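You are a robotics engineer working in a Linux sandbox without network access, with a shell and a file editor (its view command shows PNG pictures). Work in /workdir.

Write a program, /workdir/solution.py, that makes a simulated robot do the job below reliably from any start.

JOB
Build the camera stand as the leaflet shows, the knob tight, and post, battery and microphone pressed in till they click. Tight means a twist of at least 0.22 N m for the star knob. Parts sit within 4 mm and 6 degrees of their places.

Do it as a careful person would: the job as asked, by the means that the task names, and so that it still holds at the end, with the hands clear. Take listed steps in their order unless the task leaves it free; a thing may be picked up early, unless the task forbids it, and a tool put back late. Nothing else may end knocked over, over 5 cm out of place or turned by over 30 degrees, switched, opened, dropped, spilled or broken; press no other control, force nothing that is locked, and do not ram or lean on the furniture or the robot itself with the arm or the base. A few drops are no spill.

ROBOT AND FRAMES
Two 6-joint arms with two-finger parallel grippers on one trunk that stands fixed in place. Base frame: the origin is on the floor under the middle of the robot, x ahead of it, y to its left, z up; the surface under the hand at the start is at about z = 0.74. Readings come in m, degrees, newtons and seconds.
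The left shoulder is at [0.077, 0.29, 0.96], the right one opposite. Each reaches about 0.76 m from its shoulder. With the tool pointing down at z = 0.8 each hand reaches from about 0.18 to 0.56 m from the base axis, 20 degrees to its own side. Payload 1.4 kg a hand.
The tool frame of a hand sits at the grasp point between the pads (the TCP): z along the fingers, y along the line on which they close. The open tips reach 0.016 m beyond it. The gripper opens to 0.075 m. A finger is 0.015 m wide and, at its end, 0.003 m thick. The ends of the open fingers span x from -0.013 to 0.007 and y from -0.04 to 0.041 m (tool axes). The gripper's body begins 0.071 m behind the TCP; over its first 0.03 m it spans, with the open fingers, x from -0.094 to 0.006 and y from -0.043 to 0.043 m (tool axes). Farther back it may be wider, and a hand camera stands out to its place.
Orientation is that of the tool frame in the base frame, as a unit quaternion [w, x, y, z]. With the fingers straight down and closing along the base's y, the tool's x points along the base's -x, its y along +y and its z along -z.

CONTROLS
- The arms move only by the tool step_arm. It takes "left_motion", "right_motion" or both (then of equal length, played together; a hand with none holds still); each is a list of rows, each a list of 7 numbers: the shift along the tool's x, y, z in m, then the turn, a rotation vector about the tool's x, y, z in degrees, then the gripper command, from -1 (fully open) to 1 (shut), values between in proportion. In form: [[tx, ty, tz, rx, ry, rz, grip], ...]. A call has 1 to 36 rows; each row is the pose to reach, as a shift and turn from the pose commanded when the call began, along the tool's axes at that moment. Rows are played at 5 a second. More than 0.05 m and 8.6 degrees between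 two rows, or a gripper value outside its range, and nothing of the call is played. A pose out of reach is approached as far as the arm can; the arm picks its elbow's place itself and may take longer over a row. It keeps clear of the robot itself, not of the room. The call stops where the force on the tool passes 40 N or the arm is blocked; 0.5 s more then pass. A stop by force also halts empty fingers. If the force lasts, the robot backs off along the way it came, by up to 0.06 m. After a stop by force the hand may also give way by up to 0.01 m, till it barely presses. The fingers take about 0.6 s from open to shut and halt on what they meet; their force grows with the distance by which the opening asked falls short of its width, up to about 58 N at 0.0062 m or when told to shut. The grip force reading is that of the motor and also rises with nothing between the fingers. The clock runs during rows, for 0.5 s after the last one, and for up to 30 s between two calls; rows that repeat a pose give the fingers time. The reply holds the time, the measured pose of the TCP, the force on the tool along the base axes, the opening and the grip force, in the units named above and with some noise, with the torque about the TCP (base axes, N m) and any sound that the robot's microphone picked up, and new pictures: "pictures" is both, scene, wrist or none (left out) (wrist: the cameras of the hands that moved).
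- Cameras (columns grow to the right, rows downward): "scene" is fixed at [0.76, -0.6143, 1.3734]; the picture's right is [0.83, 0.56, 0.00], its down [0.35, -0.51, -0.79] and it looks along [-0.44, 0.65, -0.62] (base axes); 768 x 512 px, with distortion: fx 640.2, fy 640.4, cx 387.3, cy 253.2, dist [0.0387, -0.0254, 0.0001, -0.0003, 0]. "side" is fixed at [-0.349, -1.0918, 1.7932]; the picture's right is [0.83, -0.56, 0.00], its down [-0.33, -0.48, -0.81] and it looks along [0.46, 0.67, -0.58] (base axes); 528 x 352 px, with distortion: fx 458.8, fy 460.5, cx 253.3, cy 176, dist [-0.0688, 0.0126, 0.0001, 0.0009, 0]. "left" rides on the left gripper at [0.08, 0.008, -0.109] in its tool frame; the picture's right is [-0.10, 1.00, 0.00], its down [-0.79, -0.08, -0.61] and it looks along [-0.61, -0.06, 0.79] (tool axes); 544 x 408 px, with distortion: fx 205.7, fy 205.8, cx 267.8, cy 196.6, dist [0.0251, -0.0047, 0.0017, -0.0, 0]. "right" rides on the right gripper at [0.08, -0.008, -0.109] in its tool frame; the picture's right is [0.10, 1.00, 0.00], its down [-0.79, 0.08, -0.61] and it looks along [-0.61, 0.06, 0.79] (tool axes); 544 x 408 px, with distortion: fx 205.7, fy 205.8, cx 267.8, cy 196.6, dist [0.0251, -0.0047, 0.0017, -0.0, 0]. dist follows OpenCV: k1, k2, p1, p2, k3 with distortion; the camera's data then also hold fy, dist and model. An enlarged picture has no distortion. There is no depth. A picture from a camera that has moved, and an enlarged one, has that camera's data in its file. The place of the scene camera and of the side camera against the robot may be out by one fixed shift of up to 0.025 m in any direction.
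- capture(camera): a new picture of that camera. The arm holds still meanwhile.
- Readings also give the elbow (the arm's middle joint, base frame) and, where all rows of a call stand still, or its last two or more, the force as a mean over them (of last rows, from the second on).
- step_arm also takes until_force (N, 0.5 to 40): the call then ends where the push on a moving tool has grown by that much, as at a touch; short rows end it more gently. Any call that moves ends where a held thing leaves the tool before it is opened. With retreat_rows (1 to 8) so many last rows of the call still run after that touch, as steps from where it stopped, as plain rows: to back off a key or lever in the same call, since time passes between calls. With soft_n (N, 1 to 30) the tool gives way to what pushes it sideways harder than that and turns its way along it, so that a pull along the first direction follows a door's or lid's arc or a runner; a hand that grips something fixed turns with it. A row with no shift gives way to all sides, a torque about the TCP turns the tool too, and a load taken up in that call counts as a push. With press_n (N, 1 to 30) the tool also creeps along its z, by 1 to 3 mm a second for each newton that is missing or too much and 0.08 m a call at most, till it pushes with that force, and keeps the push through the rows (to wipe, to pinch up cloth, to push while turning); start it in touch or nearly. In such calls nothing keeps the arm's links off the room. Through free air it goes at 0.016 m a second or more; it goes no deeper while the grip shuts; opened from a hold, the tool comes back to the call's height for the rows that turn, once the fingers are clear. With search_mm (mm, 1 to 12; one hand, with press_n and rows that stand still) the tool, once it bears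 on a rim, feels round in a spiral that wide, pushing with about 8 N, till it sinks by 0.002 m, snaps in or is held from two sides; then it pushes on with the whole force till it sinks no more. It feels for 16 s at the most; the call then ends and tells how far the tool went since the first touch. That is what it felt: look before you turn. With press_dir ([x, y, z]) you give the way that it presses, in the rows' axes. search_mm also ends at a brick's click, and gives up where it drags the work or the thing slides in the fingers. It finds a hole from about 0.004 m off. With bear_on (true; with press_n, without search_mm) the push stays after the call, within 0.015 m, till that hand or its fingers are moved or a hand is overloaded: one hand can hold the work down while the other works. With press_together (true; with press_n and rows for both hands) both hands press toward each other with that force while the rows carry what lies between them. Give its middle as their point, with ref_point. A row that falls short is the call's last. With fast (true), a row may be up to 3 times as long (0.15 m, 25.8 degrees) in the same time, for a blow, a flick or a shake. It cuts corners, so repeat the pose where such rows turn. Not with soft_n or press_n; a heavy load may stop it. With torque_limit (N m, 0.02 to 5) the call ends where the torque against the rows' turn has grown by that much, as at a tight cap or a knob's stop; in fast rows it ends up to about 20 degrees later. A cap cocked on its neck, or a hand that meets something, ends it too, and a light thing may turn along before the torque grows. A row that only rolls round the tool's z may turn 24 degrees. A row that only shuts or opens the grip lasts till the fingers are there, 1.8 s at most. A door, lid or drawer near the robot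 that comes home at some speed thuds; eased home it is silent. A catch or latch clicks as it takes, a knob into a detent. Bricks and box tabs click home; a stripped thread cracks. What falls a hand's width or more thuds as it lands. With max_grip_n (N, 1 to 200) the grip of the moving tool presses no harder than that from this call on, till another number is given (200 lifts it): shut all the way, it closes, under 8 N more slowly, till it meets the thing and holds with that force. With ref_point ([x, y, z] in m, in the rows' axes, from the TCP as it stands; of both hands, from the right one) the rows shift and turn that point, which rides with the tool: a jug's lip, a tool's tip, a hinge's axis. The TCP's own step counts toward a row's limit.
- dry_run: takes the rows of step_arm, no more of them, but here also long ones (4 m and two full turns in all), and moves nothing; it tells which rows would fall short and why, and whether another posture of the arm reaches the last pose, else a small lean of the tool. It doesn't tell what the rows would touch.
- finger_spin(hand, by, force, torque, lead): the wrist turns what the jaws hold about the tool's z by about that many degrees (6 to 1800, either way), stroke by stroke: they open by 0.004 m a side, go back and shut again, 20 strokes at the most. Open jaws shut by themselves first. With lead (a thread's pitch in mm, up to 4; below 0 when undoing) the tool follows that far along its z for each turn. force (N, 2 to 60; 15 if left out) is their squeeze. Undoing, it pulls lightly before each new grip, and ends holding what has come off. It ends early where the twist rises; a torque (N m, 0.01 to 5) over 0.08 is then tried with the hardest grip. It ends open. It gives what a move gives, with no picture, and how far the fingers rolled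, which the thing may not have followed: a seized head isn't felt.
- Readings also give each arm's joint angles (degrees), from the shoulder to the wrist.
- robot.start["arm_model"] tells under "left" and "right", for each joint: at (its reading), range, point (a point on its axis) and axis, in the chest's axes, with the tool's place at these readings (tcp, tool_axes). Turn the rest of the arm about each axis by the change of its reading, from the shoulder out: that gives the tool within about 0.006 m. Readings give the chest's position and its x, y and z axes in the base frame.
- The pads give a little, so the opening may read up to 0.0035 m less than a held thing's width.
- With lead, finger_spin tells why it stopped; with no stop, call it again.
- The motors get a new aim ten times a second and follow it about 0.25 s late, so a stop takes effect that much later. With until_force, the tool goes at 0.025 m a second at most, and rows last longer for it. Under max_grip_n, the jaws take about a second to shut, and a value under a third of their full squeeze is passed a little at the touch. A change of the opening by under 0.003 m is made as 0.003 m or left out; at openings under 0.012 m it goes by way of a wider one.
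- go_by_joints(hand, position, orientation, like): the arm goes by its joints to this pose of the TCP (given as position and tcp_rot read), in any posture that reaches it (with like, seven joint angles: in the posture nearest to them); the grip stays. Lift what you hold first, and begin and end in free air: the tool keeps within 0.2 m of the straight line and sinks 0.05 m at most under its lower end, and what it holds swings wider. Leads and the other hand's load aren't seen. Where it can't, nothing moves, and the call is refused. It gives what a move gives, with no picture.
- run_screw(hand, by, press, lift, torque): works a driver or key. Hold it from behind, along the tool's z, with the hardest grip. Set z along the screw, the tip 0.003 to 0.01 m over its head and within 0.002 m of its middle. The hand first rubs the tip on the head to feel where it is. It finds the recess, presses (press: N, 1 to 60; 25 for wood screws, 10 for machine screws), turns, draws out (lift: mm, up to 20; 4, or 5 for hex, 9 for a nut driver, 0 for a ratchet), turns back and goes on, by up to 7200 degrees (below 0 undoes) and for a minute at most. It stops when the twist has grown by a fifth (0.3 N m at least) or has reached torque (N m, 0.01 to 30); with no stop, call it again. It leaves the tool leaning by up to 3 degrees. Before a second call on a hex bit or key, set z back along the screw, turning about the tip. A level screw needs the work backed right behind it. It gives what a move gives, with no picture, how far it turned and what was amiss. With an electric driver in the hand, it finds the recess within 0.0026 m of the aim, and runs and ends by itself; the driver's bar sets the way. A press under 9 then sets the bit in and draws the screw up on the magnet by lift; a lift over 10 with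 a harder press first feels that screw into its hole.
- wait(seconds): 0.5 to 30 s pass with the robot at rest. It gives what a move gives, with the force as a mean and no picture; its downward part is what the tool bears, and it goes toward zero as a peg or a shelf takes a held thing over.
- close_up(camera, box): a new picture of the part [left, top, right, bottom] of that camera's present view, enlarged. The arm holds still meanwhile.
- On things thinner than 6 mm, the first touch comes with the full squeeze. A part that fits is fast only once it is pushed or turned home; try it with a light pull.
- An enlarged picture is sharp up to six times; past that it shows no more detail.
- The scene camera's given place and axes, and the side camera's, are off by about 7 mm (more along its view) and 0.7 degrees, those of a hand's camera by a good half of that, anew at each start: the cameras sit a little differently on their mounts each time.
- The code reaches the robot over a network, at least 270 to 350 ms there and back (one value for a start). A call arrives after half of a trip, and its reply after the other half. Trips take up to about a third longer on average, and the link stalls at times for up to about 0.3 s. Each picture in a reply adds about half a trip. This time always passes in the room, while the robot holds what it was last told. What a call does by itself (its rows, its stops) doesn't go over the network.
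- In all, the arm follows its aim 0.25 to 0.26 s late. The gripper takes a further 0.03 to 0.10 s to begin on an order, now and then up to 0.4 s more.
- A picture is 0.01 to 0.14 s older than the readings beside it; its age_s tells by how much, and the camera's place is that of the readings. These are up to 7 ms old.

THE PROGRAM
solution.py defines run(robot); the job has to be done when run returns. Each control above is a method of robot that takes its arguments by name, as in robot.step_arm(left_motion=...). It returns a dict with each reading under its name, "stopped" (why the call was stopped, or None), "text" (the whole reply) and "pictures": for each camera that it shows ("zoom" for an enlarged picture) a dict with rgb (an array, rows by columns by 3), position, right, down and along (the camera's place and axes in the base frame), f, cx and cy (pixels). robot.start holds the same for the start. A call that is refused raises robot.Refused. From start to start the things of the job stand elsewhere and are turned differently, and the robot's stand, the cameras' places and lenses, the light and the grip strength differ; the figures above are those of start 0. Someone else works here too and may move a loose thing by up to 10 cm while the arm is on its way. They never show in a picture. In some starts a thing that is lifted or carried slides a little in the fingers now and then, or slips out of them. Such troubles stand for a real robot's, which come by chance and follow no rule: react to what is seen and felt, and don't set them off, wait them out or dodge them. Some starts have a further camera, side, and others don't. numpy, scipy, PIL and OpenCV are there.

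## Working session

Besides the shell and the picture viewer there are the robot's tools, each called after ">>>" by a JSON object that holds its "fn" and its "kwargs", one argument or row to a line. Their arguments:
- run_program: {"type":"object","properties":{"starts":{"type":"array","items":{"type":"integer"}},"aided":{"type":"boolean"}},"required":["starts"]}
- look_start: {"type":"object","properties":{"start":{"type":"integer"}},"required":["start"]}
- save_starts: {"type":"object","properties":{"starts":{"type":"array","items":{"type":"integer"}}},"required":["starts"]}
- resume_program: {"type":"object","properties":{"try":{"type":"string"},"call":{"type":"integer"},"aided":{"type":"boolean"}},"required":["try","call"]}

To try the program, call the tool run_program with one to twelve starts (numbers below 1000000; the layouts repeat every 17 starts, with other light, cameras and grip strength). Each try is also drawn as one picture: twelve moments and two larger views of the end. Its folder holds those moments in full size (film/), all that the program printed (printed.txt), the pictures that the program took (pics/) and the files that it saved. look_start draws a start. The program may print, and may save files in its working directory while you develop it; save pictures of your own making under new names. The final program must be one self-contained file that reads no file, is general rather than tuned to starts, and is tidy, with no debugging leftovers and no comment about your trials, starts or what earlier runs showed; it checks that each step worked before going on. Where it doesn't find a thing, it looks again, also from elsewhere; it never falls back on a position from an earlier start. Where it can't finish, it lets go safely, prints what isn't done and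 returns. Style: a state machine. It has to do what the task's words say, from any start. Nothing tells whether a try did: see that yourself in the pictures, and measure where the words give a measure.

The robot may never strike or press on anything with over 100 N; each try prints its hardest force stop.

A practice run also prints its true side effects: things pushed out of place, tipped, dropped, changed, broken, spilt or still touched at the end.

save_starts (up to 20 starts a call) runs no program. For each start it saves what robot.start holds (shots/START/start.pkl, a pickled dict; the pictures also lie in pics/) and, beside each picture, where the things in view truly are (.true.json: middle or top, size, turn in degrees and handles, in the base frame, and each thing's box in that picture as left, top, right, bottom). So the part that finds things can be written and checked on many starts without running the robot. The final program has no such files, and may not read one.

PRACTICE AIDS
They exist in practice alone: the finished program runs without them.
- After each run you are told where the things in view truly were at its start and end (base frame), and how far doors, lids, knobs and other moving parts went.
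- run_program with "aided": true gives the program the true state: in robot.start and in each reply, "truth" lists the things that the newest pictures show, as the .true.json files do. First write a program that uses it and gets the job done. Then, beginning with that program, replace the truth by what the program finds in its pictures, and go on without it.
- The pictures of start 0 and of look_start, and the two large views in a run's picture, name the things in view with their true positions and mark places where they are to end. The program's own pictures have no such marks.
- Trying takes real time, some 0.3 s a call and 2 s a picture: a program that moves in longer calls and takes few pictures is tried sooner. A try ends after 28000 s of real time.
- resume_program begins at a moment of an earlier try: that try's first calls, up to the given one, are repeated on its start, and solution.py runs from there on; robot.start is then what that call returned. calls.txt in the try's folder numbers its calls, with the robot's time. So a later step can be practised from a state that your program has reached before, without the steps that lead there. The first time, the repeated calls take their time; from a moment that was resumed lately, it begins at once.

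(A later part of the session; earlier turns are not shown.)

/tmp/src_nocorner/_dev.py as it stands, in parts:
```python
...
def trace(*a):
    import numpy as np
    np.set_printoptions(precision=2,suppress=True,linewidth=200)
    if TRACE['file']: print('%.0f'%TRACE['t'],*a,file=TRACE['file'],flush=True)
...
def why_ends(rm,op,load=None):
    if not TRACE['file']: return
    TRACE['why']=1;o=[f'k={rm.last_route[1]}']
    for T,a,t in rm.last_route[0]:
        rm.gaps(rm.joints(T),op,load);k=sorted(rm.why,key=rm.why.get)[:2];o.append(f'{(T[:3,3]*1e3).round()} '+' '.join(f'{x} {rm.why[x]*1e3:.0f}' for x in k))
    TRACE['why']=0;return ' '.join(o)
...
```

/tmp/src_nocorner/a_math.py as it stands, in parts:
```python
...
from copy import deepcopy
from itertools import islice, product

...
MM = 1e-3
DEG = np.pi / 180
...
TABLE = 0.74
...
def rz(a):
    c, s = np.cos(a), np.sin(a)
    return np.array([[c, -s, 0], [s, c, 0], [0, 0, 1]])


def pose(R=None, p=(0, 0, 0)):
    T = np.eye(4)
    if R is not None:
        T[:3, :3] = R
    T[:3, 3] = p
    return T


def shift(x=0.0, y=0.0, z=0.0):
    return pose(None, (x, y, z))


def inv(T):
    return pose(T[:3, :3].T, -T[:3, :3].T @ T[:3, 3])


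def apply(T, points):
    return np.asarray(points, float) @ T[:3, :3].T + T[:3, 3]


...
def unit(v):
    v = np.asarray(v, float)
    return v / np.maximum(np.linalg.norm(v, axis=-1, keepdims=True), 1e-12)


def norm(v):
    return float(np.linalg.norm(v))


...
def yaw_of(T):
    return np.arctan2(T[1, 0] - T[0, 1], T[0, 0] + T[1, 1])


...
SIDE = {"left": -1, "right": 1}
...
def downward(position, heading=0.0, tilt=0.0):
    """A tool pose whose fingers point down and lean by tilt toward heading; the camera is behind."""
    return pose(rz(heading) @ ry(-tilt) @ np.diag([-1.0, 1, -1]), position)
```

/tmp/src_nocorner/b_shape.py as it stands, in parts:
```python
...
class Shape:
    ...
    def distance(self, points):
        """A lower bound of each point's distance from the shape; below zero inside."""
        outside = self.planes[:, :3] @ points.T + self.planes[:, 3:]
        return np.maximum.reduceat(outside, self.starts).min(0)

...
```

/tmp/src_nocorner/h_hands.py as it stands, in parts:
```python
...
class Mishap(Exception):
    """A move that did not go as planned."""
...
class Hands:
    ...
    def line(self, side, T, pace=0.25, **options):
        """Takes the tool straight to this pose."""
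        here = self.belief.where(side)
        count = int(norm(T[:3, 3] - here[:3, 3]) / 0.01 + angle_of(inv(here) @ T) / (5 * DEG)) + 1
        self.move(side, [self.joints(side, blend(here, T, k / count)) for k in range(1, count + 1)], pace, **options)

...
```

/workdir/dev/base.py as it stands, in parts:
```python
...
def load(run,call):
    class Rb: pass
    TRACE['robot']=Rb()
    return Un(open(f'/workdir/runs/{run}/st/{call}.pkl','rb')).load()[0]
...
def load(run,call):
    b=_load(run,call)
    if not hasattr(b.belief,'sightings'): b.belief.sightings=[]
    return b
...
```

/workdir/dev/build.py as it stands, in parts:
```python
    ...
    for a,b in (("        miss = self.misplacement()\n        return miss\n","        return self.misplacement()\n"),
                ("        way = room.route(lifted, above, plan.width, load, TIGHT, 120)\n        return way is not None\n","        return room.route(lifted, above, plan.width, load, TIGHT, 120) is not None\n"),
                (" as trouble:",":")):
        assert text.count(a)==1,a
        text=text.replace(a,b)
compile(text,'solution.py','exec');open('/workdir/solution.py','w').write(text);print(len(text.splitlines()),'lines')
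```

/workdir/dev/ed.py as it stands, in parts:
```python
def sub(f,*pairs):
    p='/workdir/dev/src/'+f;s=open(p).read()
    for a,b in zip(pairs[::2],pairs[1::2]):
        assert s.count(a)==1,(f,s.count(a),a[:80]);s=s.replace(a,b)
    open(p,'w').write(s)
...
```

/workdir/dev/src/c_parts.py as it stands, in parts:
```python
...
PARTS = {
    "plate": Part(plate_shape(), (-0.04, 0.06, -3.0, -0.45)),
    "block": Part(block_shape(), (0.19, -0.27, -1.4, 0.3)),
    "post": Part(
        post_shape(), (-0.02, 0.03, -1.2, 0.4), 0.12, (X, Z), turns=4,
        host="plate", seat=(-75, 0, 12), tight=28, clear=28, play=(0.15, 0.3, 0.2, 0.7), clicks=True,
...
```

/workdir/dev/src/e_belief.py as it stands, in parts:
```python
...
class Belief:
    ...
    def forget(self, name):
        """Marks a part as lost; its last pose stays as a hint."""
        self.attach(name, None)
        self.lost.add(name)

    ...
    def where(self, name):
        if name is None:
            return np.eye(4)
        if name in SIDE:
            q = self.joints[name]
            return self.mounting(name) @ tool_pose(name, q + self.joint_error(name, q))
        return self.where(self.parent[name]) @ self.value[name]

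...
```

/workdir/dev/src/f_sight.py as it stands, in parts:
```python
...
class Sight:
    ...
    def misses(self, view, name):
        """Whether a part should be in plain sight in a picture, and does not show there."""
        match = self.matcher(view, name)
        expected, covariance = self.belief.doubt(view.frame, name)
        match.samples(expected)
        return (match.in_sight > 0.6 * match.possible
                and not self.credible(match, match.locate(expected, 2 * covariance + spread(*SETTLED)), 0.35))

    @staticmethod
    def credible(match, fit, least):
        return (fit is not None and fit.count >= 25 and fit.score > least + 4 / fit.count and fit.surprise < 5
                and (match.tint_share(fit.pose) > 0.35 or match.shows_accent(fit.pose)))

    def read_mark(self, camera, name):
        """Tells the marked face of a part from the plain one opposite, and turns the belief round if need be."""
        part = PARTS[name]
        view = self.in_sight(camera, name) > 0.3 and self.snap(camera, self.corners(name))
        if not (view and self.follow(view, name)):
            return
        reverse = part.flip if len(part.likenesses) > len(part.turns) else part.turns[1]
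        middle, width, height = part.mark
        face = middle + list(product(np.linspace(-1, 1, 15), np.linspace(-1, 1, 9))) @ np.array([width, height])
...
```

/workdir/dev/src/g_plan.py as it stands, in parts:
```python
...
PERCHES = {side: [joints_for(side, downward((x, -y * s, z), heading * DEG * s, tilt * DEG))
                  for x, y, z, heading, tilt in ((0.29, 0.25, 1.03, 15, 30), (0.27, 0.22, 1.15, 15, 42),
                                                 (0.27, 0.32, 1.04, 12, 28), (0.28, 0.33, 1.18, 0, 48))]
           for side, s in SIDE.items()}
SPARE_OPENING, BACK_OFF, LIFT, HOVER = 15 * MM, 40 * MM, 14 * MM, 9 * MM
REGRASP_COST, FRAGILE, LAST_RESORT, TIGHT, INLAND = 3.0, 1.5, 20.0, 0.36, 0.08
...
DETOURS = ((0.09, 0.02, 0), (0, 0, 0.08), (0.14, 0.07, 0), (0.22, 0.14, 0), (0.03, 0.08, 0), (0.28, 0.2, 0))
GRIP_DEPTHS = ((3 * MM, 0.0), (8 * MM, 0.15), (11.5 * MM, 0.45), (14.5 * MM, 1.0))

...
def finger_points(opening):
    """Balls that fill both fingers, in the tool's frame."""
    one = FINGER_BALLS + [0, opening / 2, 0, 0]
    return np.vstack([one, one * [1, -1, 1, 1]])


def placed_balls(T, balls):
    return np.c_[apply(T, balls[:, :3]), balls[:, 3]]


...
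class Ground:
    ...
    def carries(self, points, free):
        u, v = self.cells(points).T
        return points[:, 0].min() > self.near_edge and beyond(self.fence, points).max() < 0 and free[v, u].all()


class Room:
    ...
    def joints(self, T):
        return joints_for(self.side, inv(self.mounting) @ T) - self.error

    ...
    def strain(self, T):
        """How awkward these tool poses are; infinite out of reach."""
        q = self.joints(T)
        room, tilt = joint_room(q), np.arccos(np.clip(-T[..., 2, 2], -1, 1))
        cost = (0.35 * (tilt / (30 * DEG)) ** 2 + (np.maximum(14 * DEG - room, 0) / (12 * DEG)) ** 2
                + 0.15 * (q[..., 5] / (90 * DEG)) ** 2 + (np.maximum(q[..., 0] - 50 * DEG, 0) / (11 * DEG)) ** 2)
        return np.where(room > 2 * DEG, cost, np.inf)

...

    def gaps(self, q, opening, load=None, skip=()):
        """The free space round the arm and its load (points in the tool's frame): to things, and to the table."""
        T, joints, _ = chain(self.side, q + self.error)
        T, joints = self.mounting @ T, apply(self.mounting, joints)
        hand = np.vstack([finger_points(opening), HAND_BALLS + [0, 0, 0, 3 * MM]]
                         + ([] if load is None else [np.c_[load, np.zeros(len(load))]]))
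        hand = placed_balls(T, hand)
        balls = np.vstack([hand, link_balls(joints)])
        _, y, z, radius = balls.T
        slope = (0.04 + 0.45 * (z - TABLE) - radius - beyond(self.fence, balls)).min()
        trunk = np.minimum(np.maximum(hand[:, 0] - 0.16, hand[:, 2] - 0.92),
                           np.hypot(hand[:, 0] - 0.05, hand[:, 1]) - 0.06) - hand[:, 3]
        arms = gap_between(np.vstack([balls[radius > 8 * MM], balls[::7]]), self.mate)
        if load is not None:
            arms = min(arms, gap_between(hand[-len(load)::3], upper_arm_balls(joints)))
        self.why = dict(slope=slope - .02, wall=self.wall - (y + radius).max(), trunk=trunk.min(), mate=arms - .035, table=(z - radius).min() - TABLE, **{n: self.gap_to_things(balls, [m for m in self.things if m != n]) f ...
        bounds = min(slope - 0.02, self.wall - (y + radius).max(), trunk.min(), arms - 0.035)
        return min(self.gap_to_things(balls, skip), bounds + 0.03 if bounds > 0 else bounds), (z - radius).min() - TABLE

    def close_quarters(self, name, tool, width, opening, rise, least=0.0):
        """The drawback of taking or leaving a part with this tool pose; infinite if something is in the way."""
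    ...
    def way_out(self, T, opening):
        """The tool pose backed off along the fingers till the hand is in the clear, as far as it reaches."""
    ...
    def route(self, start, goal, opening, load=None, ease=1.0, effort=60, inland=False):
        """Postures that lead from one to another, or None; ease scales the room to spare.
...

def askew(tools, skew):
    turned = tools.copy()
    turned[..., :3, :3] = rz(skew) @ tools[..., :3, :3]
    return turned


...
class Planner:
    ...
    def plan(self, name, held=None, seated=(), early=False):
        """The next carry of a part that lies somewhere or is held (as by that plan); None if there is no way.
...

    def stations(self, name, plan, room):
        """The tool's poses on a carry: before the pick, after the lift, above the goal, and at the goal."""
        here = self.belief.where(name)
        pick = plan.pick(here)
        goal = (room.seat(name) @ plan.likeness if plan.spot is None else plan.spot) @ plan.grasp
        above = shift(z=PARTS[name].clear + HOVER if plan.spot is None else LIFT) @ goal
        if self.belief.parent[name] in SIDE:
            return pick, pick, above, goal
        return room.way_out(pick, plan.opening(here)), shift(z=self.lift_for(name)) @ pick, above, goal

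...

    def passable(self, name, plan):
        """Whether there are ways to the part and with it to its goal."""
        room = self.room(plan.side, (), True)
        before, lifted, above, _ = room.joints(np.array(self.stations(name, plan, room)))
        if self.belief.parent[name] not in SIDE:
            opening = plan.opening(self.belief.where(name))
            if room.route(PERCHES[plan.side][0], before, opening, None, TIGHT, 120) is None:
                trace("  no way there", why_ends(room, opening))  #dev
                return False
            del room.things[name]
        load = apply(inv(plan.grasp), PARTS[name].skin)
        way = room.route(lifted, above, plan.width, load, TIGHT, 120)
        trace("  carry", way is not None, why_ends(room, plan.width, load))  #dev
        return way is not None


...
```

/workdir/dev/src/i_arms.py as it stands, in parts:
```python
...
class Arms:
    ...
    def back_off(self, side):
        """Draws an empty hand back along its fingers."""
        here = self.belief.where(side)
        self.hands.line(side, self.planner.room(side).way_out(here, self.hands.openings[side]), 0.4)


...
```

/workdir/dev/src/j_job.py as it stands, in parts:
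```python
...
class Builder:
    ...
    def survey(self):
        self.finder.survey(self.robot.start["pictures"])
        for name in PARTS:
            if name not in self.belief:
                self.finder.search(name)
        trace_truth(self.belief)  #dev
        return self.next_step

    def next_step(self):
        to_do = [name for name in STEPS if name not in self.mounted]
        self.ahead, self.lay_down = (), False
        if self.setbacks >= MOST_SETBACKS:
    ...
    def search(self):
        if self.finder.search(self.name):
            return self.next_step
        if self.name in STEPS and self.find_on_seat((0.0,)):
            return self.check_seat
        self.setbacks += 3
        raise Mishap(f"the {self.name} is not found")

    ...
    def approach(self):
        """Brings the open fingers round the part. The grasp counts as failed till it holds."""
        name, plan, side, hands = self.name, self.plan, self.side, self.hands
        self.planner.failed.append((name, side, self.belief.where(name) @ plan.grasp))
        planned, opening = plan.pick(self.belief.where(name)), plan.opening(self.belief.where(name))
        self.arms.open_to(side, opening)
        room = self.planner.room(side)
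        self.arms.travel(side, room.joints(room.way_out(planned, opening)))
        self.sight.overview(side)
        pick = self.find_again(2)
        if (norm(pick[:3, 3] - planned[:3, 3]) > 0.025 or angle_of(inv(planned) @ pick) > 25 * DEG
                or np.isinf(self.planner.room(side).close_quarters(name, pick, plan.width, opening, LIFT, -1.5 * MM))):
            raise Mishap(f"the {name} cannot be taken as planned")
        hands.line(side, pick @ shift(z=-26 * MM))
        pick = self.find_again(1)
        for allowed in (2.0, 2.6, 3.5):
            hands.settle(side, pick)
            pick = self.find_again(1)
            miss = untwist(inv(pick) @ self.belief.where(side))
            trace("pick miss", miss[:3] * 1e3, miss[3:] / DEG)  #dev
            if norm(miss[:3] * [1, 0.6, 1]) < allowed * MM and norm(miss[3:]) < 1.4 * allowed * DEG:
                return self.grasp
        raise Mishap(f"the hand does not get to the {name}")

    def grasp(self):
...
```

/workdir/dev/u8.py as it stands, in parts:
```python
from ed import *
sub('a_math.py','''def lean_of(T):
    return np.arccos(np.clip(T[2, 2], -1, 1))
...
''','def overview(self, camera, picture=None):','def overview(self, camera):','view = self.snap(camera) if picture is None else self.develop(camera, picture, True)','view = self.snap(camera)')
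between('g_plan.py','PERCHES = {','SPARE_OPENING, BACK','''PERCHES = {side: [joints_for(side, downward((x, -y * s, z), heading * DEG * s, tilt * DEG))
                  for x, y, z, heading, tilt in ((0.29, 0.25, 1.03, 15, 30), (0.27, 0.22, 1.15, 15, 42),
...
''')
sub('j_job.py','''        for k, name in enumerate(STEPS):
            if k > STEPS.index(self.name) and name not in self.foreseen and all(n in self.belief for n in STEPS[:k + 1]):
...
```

```bash
cd /workdir/dev; cat > /tmp/e.py <<'E'
from ed import *
sub('g_plan.py',
'''GRIP_DEPTHS = (''','''NUDGE_OPENING, RUN_UP = 3 * MM, 7 * MM
GRIP_DEPTHS = (''',
'''    def gaps(self, q, opening, load=None, skip=()):''','''    def distances(self, points, but):
        """How far each point is from the nearest thing."""
        return np.min([shape.distance(apply(back, points))
                       for name, (shape, back, _) in self.things.items() if name != but], 0)

    def gaps(self, q, opening, load=None, skip=()):''',
'''def askew(tools, skew):''','''class Nudge(Plan):
    """A push by a level shift, with the fingertips together; its grasp is the tool's pose behind the part."""

    def __init__(self, side, here, behind, push):
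        super().__init__(side, inv(here) @ behind, NUDGE_OPENING, 0.0, 0.0, None, shift(*push) @ here)
        self.push = push

    def opening(self, here):
        return self.width


def askew(tools, skew):''',
'''    def stations(self, name, plan, room):''','''    def nudge(self, name):
        """A push that brings a loose, hemmed-in part into the open; None if there is no such push."""
        here, rooms = self.belief.where(name), [self.room(side, (), True) for side in SIDE]
        for push in self.pushes(name, rooms[0]) if self.belief.parent[name] is None else ():
            push = push + RUN_UP * unit(push)
            tries = [(drawback + room.strain(T) + room.strain(shift(*push) @ T), room, T)
                     for drawback, T in self.pushers(name, unit(push)) for room in rooms]
            for cost, room, T in sorted(tries, key=lambda t: t[0]):
                along = (shift(*share * push) @ T for share in (0, 1, 0.33, 0.67))
                if (np.isfinite(cost)
                        and all(np.isfinite(room.close_quarters(name, S, NUDGE_OPENING, NUDGE_OPENING, LIFT, MM))
                                for S in along)
                        and self.reaches(room, room.way_out(T, NUDGE_OPENING), NUDGE_OPENING)):
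                    trace("nudge", name, room.side, "push", push * 1e3, "from", T[:3, 3] * 1e3, "cost %.1f" % cost, "lead", (T[:3, :3].T @ unit(push)))  #dev
                    return Nudge(room.side, here, T, push)
        trace("no nudge", name)  #dev
        return None

    def pushes(self, name, room):
        """The shifts that give a part more room round and above it, one for each direction; the best first."""
        part, here, free = PARTS[name], self.belief.where(name), self.ground.free()
        skin, centre = apply(here, part.skin), apply(here, part.shape.centre)
        column = np.vstack([skin[::2] + height * Z for height in (0, 0, 0.05, 0.1)])
        axis = here[:3, np.argmin(np.abs(here[2, :3]) - 0.3 * Z)]
        least, found = min(room.distances(skin, name).min(), 0) - MM, []

        def merit(push):
            return np.minimum(room.distances(column + push, name), 0.02).mean() - 0.02 * norm(push)

        for angle in np.arange(24) * 15 * DEG:
            open_way = takewhile(lambda push: room.distances(skin + push, name).min() > least - 0.1 * norm(push),
                                 np.arange(0.01, 0.065, 0.01)[:, None] * (rz(angle) @ unit(axis * [1, 1, 0])))
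            found.append(max((push for push in open_way if self.ground.carries((centre + push)[None], free)),
                             key=merit, default=np.zeros(3)))
        return sorted((push for push in found if merit(push) > merit(0 * push) + MM / 4), key=merit, reverse=True)

    def pushers(self, name, direction):
        """Tool poses with the fingertips just behind a part and in line with its middle, each with a drawback."""
        shape, here = PARTS[name].shape, self.belief.where(name)
        floor = max(TABLE, apply(here, shape.corners)[:, 2].min())
        for turn, tilt in product(np.arange(8) * np.pi / 4, np.radians([0, 15, 30, 45])):
            T = downward((0, 0, 0), np.arctan2(direction[1], direction[0]) + turn, tilt)
            balls = placed_balls(T, finger_points(NUDGE_OPENING))
            heights = balls[:, 2] - (balls[:, 2] - balls[:, 3]).min()
            place = np.r_[apply(here, shape.centre)[:2] - balls[heights < 8 * MM, :2].mean(0),
                          floor + 3 * MM + (heights - balls[:, 2])[0]]
            for back in np.arange(2 * shape.radius + 0.03, 0, -2 * MM):
                gaps = shape.distance(apply(inv(here), balls[:, :3] + place - back * direction)) - balls[:, 3]
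                if gaps.min() < RUN_UP:
                    yield (40 * heights[gaps.argmin()] + abs(np.sin(2 * turn))), shift(*place - back * direction) @ T
                    break

    def stations(self, name, plan, room):''',
'''    def passable(self, name, plan):''','''    @staticmethod
    def reaches(room, T, opening):
        """Whether there is a way for the empty hand from its perch to this pose."""
        return room.route(PERCHES[room.side][0], room.joints(T), opening, None, TIGHT, 120) is not None

    def passable(self, name, plan):''',
'''        before, lifted, above, _ = room.joints(np.array(self.stations(name, plan, room)))
        if self.belief.parent[name] not in SIDE:
            opening = plan.opening(self.belief.where(name))
            if room.route(PERCHES[plan.side][0], before, opening, None, TIGHT, 120) is None:
                trace("  no way there", why_ends(room, opening))  #dev
                return False
''','''        before, lifted, above, _ = self.stations(name, plan, room)
        if self.belief.parent[name] not in SIDE:
            if not self.reaches(room, before, plan.opening(self.belief.where(name))):
                trace("  no way there", why_ends(room, plan.opening(self.belief.where(name))))  #dev
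                return False
''',
'''        way = room.route(lifted, above, plan.width, load, TIGHT, 120)
''','''        way = room.route(room.joints(lifted), room.joints(above), plan.width, load, TIGHT, 120)
''')
sub('a_math.py','from itertools import islice, product','from itertools import islice, product, takewhile')
sub('j_job.py','''            return self.next_step
        if self.plan is None:
            self.belief.forget(name)
''','''            return self.next_step
        self.plan = self.plan or self.planner.nudge(name)
        if self.plan is None:
            self.belief.forget(name)
''',
'''                return self.grasp
        raise Mishap(f"the hand does not get to the {name}")
''','''                return self.push if isinstance(plan, Nudge) else self.grasp
        raise Mishap(f"the hand does not get to the {name}")

    def push(self):
        """Pushes a hemmed-in part into the open, and looks where it has got to."""
        name, side, belief, push = self.name, self.side, self.belief, self.plan.push
        belief.value[name] = self.plan.spot
        belief.forget(name)
        self.setbacks += 1
        self.hands.line(side, shift(*push) @ belief.where(side), 0.08)
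        self.hands.line(side, shift(*RUN_UP * (Z - unit(push))) @ belief.where(side), 0.2)
        self.arms.back_off(side)
        self.finder.search(name, True)
        return self.next_step
''')
E
PYTHONPATH=. python3 /tmp/e.py
python3 - <<'E'
s=open('/workdir/dev/build.py').read()
s=s.replace('''("        way = room.route(lifted, above, plan.width, load, TIGHT, 120)\\n        return way is not None\\n","        return room.route(lifted, above, plan.width, load, TIGHT, 120) is not None\\n")''','''("        way = room.route(room.joints(lifted), room.joints(above), plan.width, load, TIGHT, 120)\\n        return way is not None\\n","        return room.route(room.joints(lifted), room.joints(above), plan.width, load, TIGHT, 120) is not None\\n")''')
open('/workdir/dev/build.py','w').write(s)
E
grep -n "def joints_for" -A32 src/a_math.py; grep -n "def unit" -A4 src/a_math.py; grep -n "def shift" -A4 src/a_math.py; grep -n "def distance" -A14 src/b_*.py; ls ../runs/036_start130/st | sort -n | tail -8; grep "== choose" ../runs/036_start130/log.txt
```

```text
151:def joints_for(side, T):
152-    """The elbow-up joint angles for a tool pose, or a stack of them; NaN beyond the arm's length."""
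153-    s = SIDE[side]
154-    x, z = T[..., :3, 0], T[..., :3, 2]
155-    wrist = T[..., :3, 3] - 0.044 * x - 0.1663 * z - shoulder(side)
156-    heading = np.arctan2(wrist[..., 1], wrist[..., 0])
157-    cos, sin = np.cos(heading), np.sin(heading)
158-    pitch = wrap(np.arctan2(cos * z[..., 0] + sin * z[..., 1], z[..., 2]) - 2.6) + 2.6
159-    q5 = np.arccos(np.clip(s * (cos * z[..., 1] - sin * z[..., 0]), -1, 1))
160-    out = np.hypot(wrist[..., 0], wrist[..., 1]) - 0.02 - 0.074 * np.sin(pitch)
161-    up = wrist[..., 2] - 0.074 * np.cos(pitch)
162-    c = (out * out + up * up - UPPER_ARM ** 2 - FOREARM ** 2) / (2 * UPPER_ARM * FOREARM)
163-    elbow = np.arccos(np.where(np.abs(c) <= 1, c, np.nan))
164-    q2 = np.arctan2(out, up) - np.arctan2(FOREARM * np.sin(elbow), UPPER_ARM + FOREARM * c)
165-    q3 = elbow + FOREARM_BEND
166-    ahead, across = cos * x[..., 0] + sin * x[..., 1], cos * x[..., 1] - sin * x[..., 0]
167-    level = ahead * np.cos(pitch) - x[..., 2] * np.sin(pitch)
168-    upward = ahead * np.sin(pitch) + x[..., 2] * np.cos(pitch)
169-    q6 = np.arctan2(s * np.sin(q5) * across - np.cos(q5) * upward, level)
170-    return np.stack([s * heading, q2, q3, pitch - q2 - q3, q5, q6], -1)
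171-
172-
173-def joint_room(q):
174-    """How far a posture is from the nearest joint limit or from a stretched elbow; below 0 if out of reach."""
175-    room = np.minimum(np.minimum(q - JOINT_LOW, JOINT_HIGH - q).min(-1), (q[..., 2] - FOREARM_BEND - 12 * DEG) / 2)
176-    return np.nan_to_num(room, nan=-1.0)
177-
178-
179-def downward(position, heading=0.0, tilt=0.0):
180-    """A tool pose whose fingers point down and lean by tilt toward heading; the camera is behind."""
181-    return pose(rz(heading) @ ry(-tilt) @ np.diag([-1.0, 1, -1]), position)
85:def unit(v):
86-    v = np.asarray(v, float)
87-    return v / np.maximum(np.linalg.norm(v, axis=-1, keepdims=True), 1e-12)
88-
89-
55:def shift(x=0.0, y=0.0, z=0.0):
56-    return pose(None, (x, y, z))
57-
58-
59-def inv(T):
113:    def distance(self, points):
114-        """A lower bound of each point's distance from the shape; below zero inside."""
115-        outside = self.planes[:, :3] @ points.T + self.planes[:, 3:]
116-        return np.maximum.reduceat(outside, self.starts).min(0)
117-
118-    def contour(self, eye):
119-        """The edge points as seen from the eye, their directions, which are outlines, and which are in sight.
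120-
121-        Along an outline the shape is always on the same hand.
122-        """
123-        view = unit(eye - self.core)
124-        front1, front2 = (view * self.n1).sum(1) > 0, (view * self.n2).sum(1) > 0
125-        side = unit(np.cross(self.along, view))
126-        slant = (view * self.along).sum(1)
127-        is_limb = self.limb != 0
454.pkl
461.pkl
473.pkl
486.pkl
498.pkl
503.pkl
511.pkl
517.pkl
39 == choose post call 32
126 == choose lamp call 65
177 == choose lamp call 90
248 == choose spacer call 121
312 == choose arm call 151
371 == choose knob call 180
417 == choose knob call 205
766 == choose camera call 351
808 == choose camera call 372
862 == choose camera call 398
924 == choose battery call 428
985 == choose microphone call 461
1032 == choose microphone call 486
```

```bash
cd /workdir/dev; cat > n1.py <<'E'
from base import *
b=load('036_start130',461);B=b.belief
TRACE['file']=sys.stdout
print(B.where('block')[:3,3],yaw_of(B.where('block'))/DEG);M=B.where('microphone');print(apply(M,(0,0,.049)),M[:3,2])
off=B.where('block')[:3,3]-[.477,.091,.74];off[2]=0
M=pose(rz(-9*DEG))@M;M[:2,3]+=(np.array([.51,.063,0])+off-apply(M,(0,0,.049)))[:2]
B.value['microphone']=M
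r=b.planner.room('left',(),True);print('gap',r.distances(apply(M,PARTS['microphone'].skin),'microphone').min())
t=time.time();p=b.planner.plan('microphone');print(p,time.time()-t)
print(np.array(b.planner.pushes('microphone',r))*1e3)
for k in range(3):
    t=time.time();n=b.planner.nudge('microphone');print(n,time.time()-t)
    if not n: break
    B.value['microphone']=shift(*(n.push-RUN_UP*unit(n.push)))@B.value['microphone']
    p=b.planner.plan('microphone');print(p)
    if p: break
E
OMP_NUM_THREADS=1 python3 n1.py
```

```text
[0.47 0.1  0.74] -61.827722775300096
[0.54 0.07 0.75] [0.98 0.17 0.08]
gap -0.008181816536365245
0   carry True k=0 [533.  66. 777.] block -8 table 14 [337. 118. 778.] table 14 block 41
0 plan microphone 0 False ('left', 8.06, 0.025, [11.0, 3.0, 75.0], 'skew', 0, 'tilt', 24, [0.34, 0.19])
<base.Plan object at 0x7f12e2c51a90> 6.802240610122681
[[  8.21 -28.85   0.  ]
 [ 15.4  -25.74   0.  ]
 [ 21.54 -20.88   0.  ]
 [  0.47 -30.     0.  ]
 [ 26.21 -14.6    0.  ]
 [ -7.31 -29.09   0.  ]
 [ 38.79  -9.75   0.  ]
 [-19.46 -34.95   0.  ]
 [ 49.99   0.78   0.  ]
 [-41.76 -43.08   0.  ]
 [ 48.09  13.69   0.  ]]
0 no nudge microphone
None 1.4835155010223389
```

```bash
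cd /workdir/dev; python3 - <<'E'
s=open('n1.py').read()
s=s.replace("r=b.planner.room('left',(),True);print(","""r=b.planner.room('left',(),True)
while r.distances(apply(M,PARTS['microphone'].skin),'microphone').min()<0: M=shift(.0003*.47,-.0003*.88)@M
B.value['microphone']=M;print(apply(inv(B.where('block'))@M,np.array([(0,0,0),(0,0,.098)]))*1e3)
print(""")
open('n1.py','w').write(s)
E
OMP_NUM_THREADS=1 python3 n1.py
```

```text
[0.47 0.1  0.74] -61.827722775300096
[0.54 0.07 0.75] [0.98 0.17 0.08]
[[ 27.14 -27.57   7.06]
 [ 71.93  59.29  14.44]]
gap 0.00011105926692355633
0   carry True k=1 [538.  61. 774.] block 0 table 14 [340.  12. 775.] table 14 arm 22
0 plan microphone 0 False ('left', 6.53, 0.025, [8.0, 0.0, 76.0], 'skew', 0, 'tilt', 12, [0.34, 0.09])
<base.Plan object at 0x7fd23c319a90> 3.309720993041992
[[  5.48 -19.24   0.  ]
 [ 10.27 -17.16   0.  ]
 [ 14.36 -13.92   0.  ]
 [  0.31 -20.     0.  ]
 [ 17.47  -9.73   0.  ]
 [ -4.88 -19.4    0.  ]
 [ 19.4   -4.88   0.  ]
 [ -9.73 -17.47   0.  ]
 [ 30.     0.47   0.  ]]
0 no nudge microphone
None 1.733982801437378
```

```bash
cd /workdir/dev; sed -i 's/rz(-9\*DEG)/rz(16*DEG)/' n1.py; OMP_NUM_THREADS=1 python3 n1.py
```

```text
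[0.47 0.1  0.74] -61.827722775300096
[0.54 0.07 0.75] [0.98 0.17 0.08]
[[ 38.31 -32.95   7.07]
 [ 42.2   64.69  14.42]]
gap 0.003065587310593719
0 plan microphone 0 False None
0 improvised microphone 0
None 19.827634811401367
[[  3.78 -19.64   0.  ]
 [  8.73 -17.99   0.  ]
 [ 13.09 -15.12   0.  ]
 [ 16.56 -11.22   0.  ]
 [ -1.43 -19.95   0.  ]
 [ 18.9   -6.55   0.  ]
 [ -6.55 -18.9    0.  ]
 [ 29.92  -2.15   0.  ]
 [-16.82 -24.84   0.  ]
 [ 39.28   7.56   0.  ]
 [-37.8  -32.73   0.  ]
 [ 53.98  26.2    0.  ]]
0 no nudge microphone
None 1.176093578338623
```

```bash
cd /workdir/dev; cat > n2.py <<'E'
from base import *
b=load('036_start130',461);B=b.belief;P=b.planner
M=B.where('microphone');off=B.where('block')[:3,3]-[.477,.091,.74];off[2]=0
M=pose(rz(16*DEG))@M;M[:2,3]+=(np.array([.51,.063,0])+off-apply(M,(0,0,.049)))[:2]
M=shift(-.0014,.0026)@M
B.value['microphone']=M
rooms=[P.room(s,(),True) for s in SIDE];TRACE['why']=1
for push in P.pushes('microphone',rooms[0])[-4:]:
    print('push',push*1e3)
    tries=[(d+r.strain(T)+r.strain(shift(*push)@T),r,T,d) for d,T in P.pushers('microphone',unit(push)) for r in rooms]
    for c,r,T,d in sorted(tries,key=lambda t:t[0])[:9]:
        o=[]
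        for sh in (0,1):
            q=r.close_quarters('microphone',shift(*sh*(push+RUN_UP*unit(push)))@T,NUDGE_OPENING,NUDGE_OPENING,LIFT,MM);k=min(r.why,key=r.why.get);o.append(f'{q:.1f} {k} {r.why[k]*1e3:.1f} blk {r.why.get("block",0)*1e3:.1f}')
        print('   ',r.side,round(float(c),2),round(d,2),T[:3,3]*1e3,T[:3,:3].T@unit(push),o)
E
OMP_NUM_THREADS=1 python3 n2.py
```

```text
push [-22.43 -33.12   0.  ]
    left 0.79 0.61 [542.61 112.38 759.85] [-0. -1.  0.] ['inf block -7.8 blk -7.8', 'inf block 0.1 blk 0.1']
    left 1.06 0.63 [545.44 112.62 759.85] [ 0.97 -0.   -0.26] ['inf block -6.4 blk -6.4', '0.5 lamp 9.8 blk 12.2']
    left 1.2 0.49 [539.91 114.21 759.76] [-0. -1.  0.] ['inf block -9.8 blk -9.8', 'inf block -3.5 blk -3.5']
    left 1.24 0.88 [551.52 121.59 758.9 ] [-1. -0.  0.] ['inf block -6.0 blk -6.0', 'inf block -0.2 blk -0.2']
    left 1.25 0.44 [545.21 112.28 758.9 ] [ 1. -0.  0.] ['inf block -4.8 blk -4.8', 'inf block -0.2 blk -0.2']
    left 1.49 0.61 [549.05 117.94 759.85] [-0.97 -0.    0.26] ['inf slope -6.9 blk -6.0', 'inf block 0.1 blk 0.1']
    left 1.84 1.63 [544.51 114.03 759.85] [ 0.68 -0.71 -0.18] ['inf block -6.4 blk -6.4', 'inf block 0.1 blk 0.1']
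    left 1.9 1.61 [547.39 118.28 759.85] [-0.68 -0.71  0.18] ['inf block 0.1 blk 0.1', 'inf block -0.6 blk -0.6']
    left 1.94 0.36 [538.44 115.2  758.61] [-0. -1.  0.] ['inf block -12.2 blk -12.2', 'inf block -7.2 blk -7.2']
push [49.1   9.45  0.  ]
    left 0.64 0.38 [451.22  67.73 759.85] [ 0.  1. -0.] ['inf block -16.1 blk -16.1', 'inf block -6.3 blk -6.3']
    left 0.67 0.44 [451.52  66.17 758.9 ] [0. 1. 0.] ['inf block -16.2 blk -16.2', 'inf block -1.7 blk -1.7']
    left 0.84 0.61 [453.39  65.9  759.85] [-0.97  0.    0.26] ['inf block -15.9 blk -15.9', 'inf block -3.2 blk -3.2']
    left 1.07 0.27 [454.54  71.69 759.76] [ 0.  1. -0.] ['inf block -15.4 blk -15.4', 'inf block -8.5 blk -8.5']
    left 1.19 0.64 [452.99  65.82 758.9 ] [-1.  0.  0.] ['inf block -16.2 blk -16.2', 'inf block -2.3 blk -2.3']
    right 1.22 0.49 [454.13  66.04 759.76] [-0.87  0.    0.5 ] ['inf block -15.1 blk -15.1', 'inf block -3.8 blk -3.8']
    left 1.25 0.49 [454.13  66.04 759.76] [-0.87  0.    0.5 ] ['inf block -15.1 blk -15.1', 'inf block -3.8 blk -3.8']
    left 1.47 1.24 [457.18  66.18 758.9 ] [-0.71 -0.71  0.  ] ['inf block -15.4 blk -15.4', 'inf block -4.1 blk -4.1']
    left 1.54 1.24 [457.88  67.21 758.9 ] [0.71 0.71 0.  ] ['inf block -15.8 blk -15.8', 'inf block -1.4 blk -1.4']
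push [-45.36 -39.28   0.  ]
    left 0.72 0.51 [553.53 108.76 759.85] [-0. -1.  0.] ['inf block -0.7 blk -0.7', 'inf block 1.4 blk 1.4']
    left 1.11 0.63 [556.33 108.25 759.85] [ 0.97 -0.   -0.26] ['inf block 0.1 blk 0.1', '0.1 block 13.4 blk 13.4']
    left 1.12 0.4 [551.4  111.22 759.76] [-0. -1.  0.] ['inf block -2.4 blk -2.4', 'inf block -2.4 blk -2.4']
    left 1.67 0.8 [556.89 108.74 759.76] [ 0.87 -0.   -0.5 ] ['inf block -2.4 blk -2.4', '0.3 block 14.7 blk 14.7']
    left 1.82 1.63 [554.28 108.55 759.85] [ 0.68 -0.71 -0.18] ['inf block -1.6 blk -1.6', 'inf block 0.4 blk 0.4']
    left 2.04 0.45 [550.24 112.56 758.61] [-0. -1.  0.] ['inf block -7.2 blk -7.2', 'inf block -7.2 blk -7.2']
    left 2.05 1.44 [557.96 109.08 758.9 ] [0.71 0.71 0.  ] ['inf block 1.7 blk 1.7', 'inf block -3.6 blk -3.6']
    left 2.24 1.61 [558.16 111.91 759.85] [-0.68 -0.71  0.18] ['0.3 block 12.9 blk 12.9', 'inf block 0.1 blk 0.1']
    left 2.3 1.59 [552.55 110.09 759.76] [ 0.61 -0.71 -0.35] ['inf block -4.8 blk -4.8', 'inf block -2.4 blk -2.4']
push [53.98 26.2   0.  ]
    left 0.5 0.28 [451.25  46.97 759.85] [ 0.  1. -0.] ['inf block -1.9 blk -1.9', 'inf block -1.1 blk -1.1']
    left 0.66 0.38 [448.42  43.14 759.85] [-0.97  0.    0.26] ['inf block -0.3 blk -0.3', 'inf block 0.1 blk 0.1']
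    left 0.78 0.44 [448.06  42.96 758.9 ] [-1.  0.  0.] ['inf block -0.1 blk -0.1', 'inf block 0.3 blk 0.3']
    right 0.98 0.27 [445.49  41.71 759.76] [-0.87  0.    0.5 ] ['inf block -1.3 blk -1.3', 'inf block -2.0 blk -2.0']
    left 1.05 0.31 [449.83  49.9  759.76] [ 0.  1. -0.] ['inf block -6.3 blk -6.3', 'inf block -7.2 blk -7.2']
    left 1.09 0.27 [445.49  41.71 759.76] [-0.87  0.    0.5 ] ['inf block -1.3 blk -1.3', 'inf block -2.0 blk -2.0']
    left 1.35 1.17 [448.32  44.83 759.85] [-0.68  0.71  0.18] ['inf block -3.1 blk -3.1', 'inf block -2.5 blk -2.5']
    left 1.44 1.24 [448.82  43.82 758.9 ] [0.71 0.71 0.  ] ['inf block -1.0 blk -1.0', 'inf block 0.3 blk 0.3']
    left 1.58 1.24 [448.41  42.64 758.9 ] [-0.71 -0.71  0.  ] ['inf block -5.3 blk -5.3', 'inf block -5.2 blk -5.2']
```

```bash
cd /workdir; md5sum solution.py dev/final_038.py; wc -l solution.py; ls dev | head -150; ls
```

```text
db80a42ec427d9b567ac48cf85f335dc  solution.py
db80a42ec427d9b567ac48cf85f335dc  dev/final_038.py
2980 solution.py
__pycache__
b1.py
b2.py
base.py
build.py
c1.py
cal.pkl
carries.pkl
dims.py
e.py
e1.py
ed.py
f1.py
f2.py
f3.py
f4.py
f5.py
final_030.py
final_038.py
fr.pkl
g1.py
harness.py
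ins.py
k1.py
k2.py
k3.py
k4.py
k5.py
k6.py
kin.py
lg.sh
lint.py
m1.py
mics.txt
n1.py
n2.py
o1.txt
o2.txt
o_c.txt
o_k.txt
ov
p1.py
p2.py
p3.py
p4.py
par.sh
pk.py
probs.pkl
r1.py
r2.py
s1.py
s2.py
s3.py
s4.py
show.py
src
src_bak1
src_bak10
src_bak11
src_bak2
src_bak3
src_bak4
src_bak5
src_bak6
src_bak7
src_bak8
src_bak9
t1.py
t2.py
t3.py
t4.py
t5.py
t6.py
t7.py
u1.py
u2.py
u3.py
u4.py
u5.py
u6.py
u7.py
u8.py
v1.py
w1.py
w2.py
w3.py
w4.py
w5.py
x1.py
x2.py
x3.py
x4.py
x5.py
x6.py
x_115.py
x_117.py
x_117b.py
y1.py
y2.py
y3.py
y4.py
y5.py
y6.py
z1.py
z2.py
z3.py
z4.py
z5.py
z6.py
z7.py
z8.py
__pycache__
dev
pics
runs
shots
solution.py
start0
tile.py
view
```

```bash
cd /workdir/dev; wc -l src/*; diff -r src src_bak11; cat n2.py
```

```text
    69 src/_dev.py
   181 src/a_math.py
   142 src/b_shape.py
   279 src/c_parts.py
   361 src/d_view.py
   172 src/e_belief.py
   333 src/f_sight.py
   702 src/g_plan.py
   204 src/h_hands.py
   182 src/i_arms.py
   557 src/j_job.py
  3182 total
diff -r src/a_math.py src_bak11/a_math.py
9c9
< from itertools import islice, product, takewhile
---
> from itertools import islice, product
diff -r src/g_plan.py src_bak11/g_plan.py
13d12
< NUDGE_OPENING, RUN_UP = 3 * MM, 7 * MM
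150,154d148
<     def distances(self, points, but):
<         """How far each point is from the nearest thing."""
<         return np.min([shape.distance(apply(back, points))
<                        for name, (shape, back, _) in self.things.items() if name != but], 0)
< 
366,376d359
< class Nudge(Plan):
<     """A push by a level shift, with the fingertips together; its grasp is the tool's pose behind the part."""
< 
<     def __init__(self, side, here, behind, push):
<         super().__init__(side, inv(here) @ behind, NUDGE_OPENING, 0.0, 0.0, None, shift(*push) @ here)
<         self.push = push
< 
<     def opening(self, here):
<         return self.width
< 
< 
489,540d471
<     def nudge(self, name):
<         """A push that brings a loose, hemmed-in part into the open; None if there is no such push."""
<         here, rooms = self.belief.where(name), [self.room(side, (), True) for side in SIDE]
<         for push in self.pushes(name, rooms[0]) if self.belief.parent[name] is None else ():
<             push = push + RUN_UP * unit(push)
<             tries = [(drawback + room.strain(T) + room.strain(shift(*push) @ T), room, T)
<                      for drawback, T in self.pushers(name, unit(push)) for room in rooms]
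<             for cost, room, T in sorted(tries, key=lambda t: t[0]):
<                 along = (shift(*share * push) @ T for share in (0, 1, 0.33, 0.67))
<                 if (np.isfinite(cost)
<                         and all(np.isfinite(room.close_quarters(name, S, NUDGE_OPENING, NUDGE_OPENING, LIFT, MM))
<                                 for S in along)
<                         and self.reaches(room, room.way_out(T, NUDGE_OPENING), NUDGE_OPENING)):
<                     trace("nudge", name, room.side, "push", push * 1e3, "from", T[:3, 3] * 1e3, "cost %.1f" % cost, "lead", (T[:3, :3].T @ unit(push)))  #dev
<                     return Nudge(room.side, here, T, push)
<         trace("no nudge", name)  #dev
<         return None
< 
<     def pushes(self, name, room):
<         """The shifts that give a part more room round and above it, one for each direction; the best first."""
<         part, here, free = PARTS[name], self.belief.where(name), self.ground.free()
<         skin, centre = apply(here, part.skin), apply(here, part.shape.centre)
<         column = np.vstack([skin[::2] + height * Z for height in (0, 0, 0.05, 0.1)])
<         axis = here[:3, np.argmin(np.abs(here[2, :3]) - 0.3 * Z)]
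<         least, found = min(room.distances(skin, name).min(), 0) - MM, []
< 
<         def merit(push):
<             return np.minimum(room.distances(column + push, name), 0.02).mean() - 0.02 * norm(push)
< 
<         for angle in np.arange(24) * 15 * DEG:
<             open_way = takewhile(lambda push: room.distances(skin + push, name).min() > least - 0.1 * norm(push),
<                                  np.arange(0.01, 0.065, 0.01)[:, None] * (rz(angle) @ unit(axis * [1, 1, 0])))
<             found.append(max((push for push in open_way if self.ground.carries((centre + push)[None], free)),
<                              key=merit, default=np.zeros(3)))
<         return sorted((push for push in found if merit(push) > merit(0 * push) + MM / 4), key=merit, reverse=True)
< 
<     def pushers(self, name, direction):
<         """Tool poses with the fingertips just behind a part and in line with its middle, each with a drawback."""
<         shape, here = PARTS[name].shape, self.belief.where(name)
<         floor = max(TABLE, apply(here, shape.corners)[:, 2].min())
<         for turn, tilt in product(np.arange(8) * np.pi / 4, np.radians([0, 15, 30, 45])):
<             T = downward((0, 0, 0), np.arctan2(direction[1], direction[0]) + turn, tilt)
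<             balls = placed_balls(T, finger_points(NUDGE_OPENING))
<             heights = balls[:, 2] - (balls[:, 2] - balls[:, 3]).min()
<             place = np.r_[apply(here, shape.centre)[:2] - balls[heights < 8 * MM, :2].mean(0),
<                           floor + 3 * MM + (heights - balls[:, 2])[0]]
<             for back in np.arange(2 * shape.radius + 0.03, 0, -2 * MM):
<                 gaps = shape.distance(apply(inv(here), balls[:, :3] + place - back * direction)) - balls[:, 3]
<                 if gaps.min() < RUN_UP:
<                     yield (40 * heights[gaps.argmin()] + abs(np.sin(2 * turn))), shift(*place - back * direction) @ T
<                     break
< 
566,570d496
<     @staticmethod
<     def reaches(room, T, opening):
<         """Whether there is a way for the empty hand from its perch to this pose."""
<         return room.route(PERCHES[room.side][0], room.joints(T), opening, None, TIGHT, 120) is not None
< 
574c500
<         before, lifted, above, _ = self.stations(name, plan, room)
---
>         before, lifted, above, _ = room.joints(np.array(self.stations(name, plan, room)))
576,577c502,504
<             if not self.reaches(room, before, plan.opening(self.belief.where(name))):
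<                 trace("  no way there", why_ends(room, plan.opening(self.belief.where(name))))  #dev
---
>             opening = plan.opening(self.belief.where(name))
>             if room.route(PERCHES[plan.side][0], before, opening, None, TIGHT, 120) is None:
>                 trace("  no way there", why_ends(room, opening))  #dev
581c508
<         way = room.route(room.joints(lifted), room.joints(above), plan.width, load, TIGHT, 120)
---
>         way = room.route(lifted, above, plan.width, load, TIGHT, 120)
diff -r src/j_job.py src_bak11/j_job.py
163d162
<         self.plan = self.plan or self.planner.nudge(name)
204c203
<                 return self.push if isinstance(plan, Nudge) else self.grasp
---
>                 return self.grasp
206,217d204
< 
<     def push(self):
<         """Pushes a hemmed-in part into the open, and looks where it has got to."""
<         name, side, belief, push = self.name, self.side, self.belief, self.plan.push
<         belief.value[name] = self.plan.spot
<         belief.forget(name)
<         self.setbacks += 1
<         self.hands.line(side, shift(*push) @ belief.where(side), 0.08)
<         self.hands.line(side, shift(*RUN_UP * (Z - unit(push))) @ belief.where(side), 0.2)
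<         self.arms.back_off(side)
<         self.finder.search(name, True)
<         return self.next_step
from base import *
b=load('036_start130',461);B=b.belief;P=b.planner
M=B.where('microphone');off=B.where('block')[:3,3]-[.477,.091,.74];off[2]=0
M=pose(rz(16*DEG))@M;M[:2,3]+=(np.array([.51,.063,0])+off-apply(M,(0,0,.049)))[:2]
M=shift(-.0014,.0026)@M
B.value['microphone']=M
rooms=[P.room(s,(),True) for s in SIDE];TRACE['why']=1
for push in P.pushes('microphone',rooms[0])[-4:]:
    print('push',push*1e3)
    tries=[(d+r.strain(T)+r.strain(shift(*push)@T),r,T,d) for d,T in P.pushers('microphone',unit(push)) for r in rooms]
    for c,r,T,d in sorted(tries,key=lambda t:t[0])[:9]:
        o=[]
        for sh in (0,1):
            q=r.close_quarters('microphone',shift(*sh*(push+RUN_UP*unit(push)))@T,NUDGE_OPENING,NUDGE_OPENING,LIFT,MM);k=min(r.why,key=r.why.get);o.append(f'{q:.1f} {k} {r.why[k]*1e3:.1f} blk {r.why.get("block",0)*1e3:.1f}')
        print('   ',r.side,round(float(c),2),round(d,2),T[:3,3]*1e3,T[:3,:3].T@unit(push),o)
```

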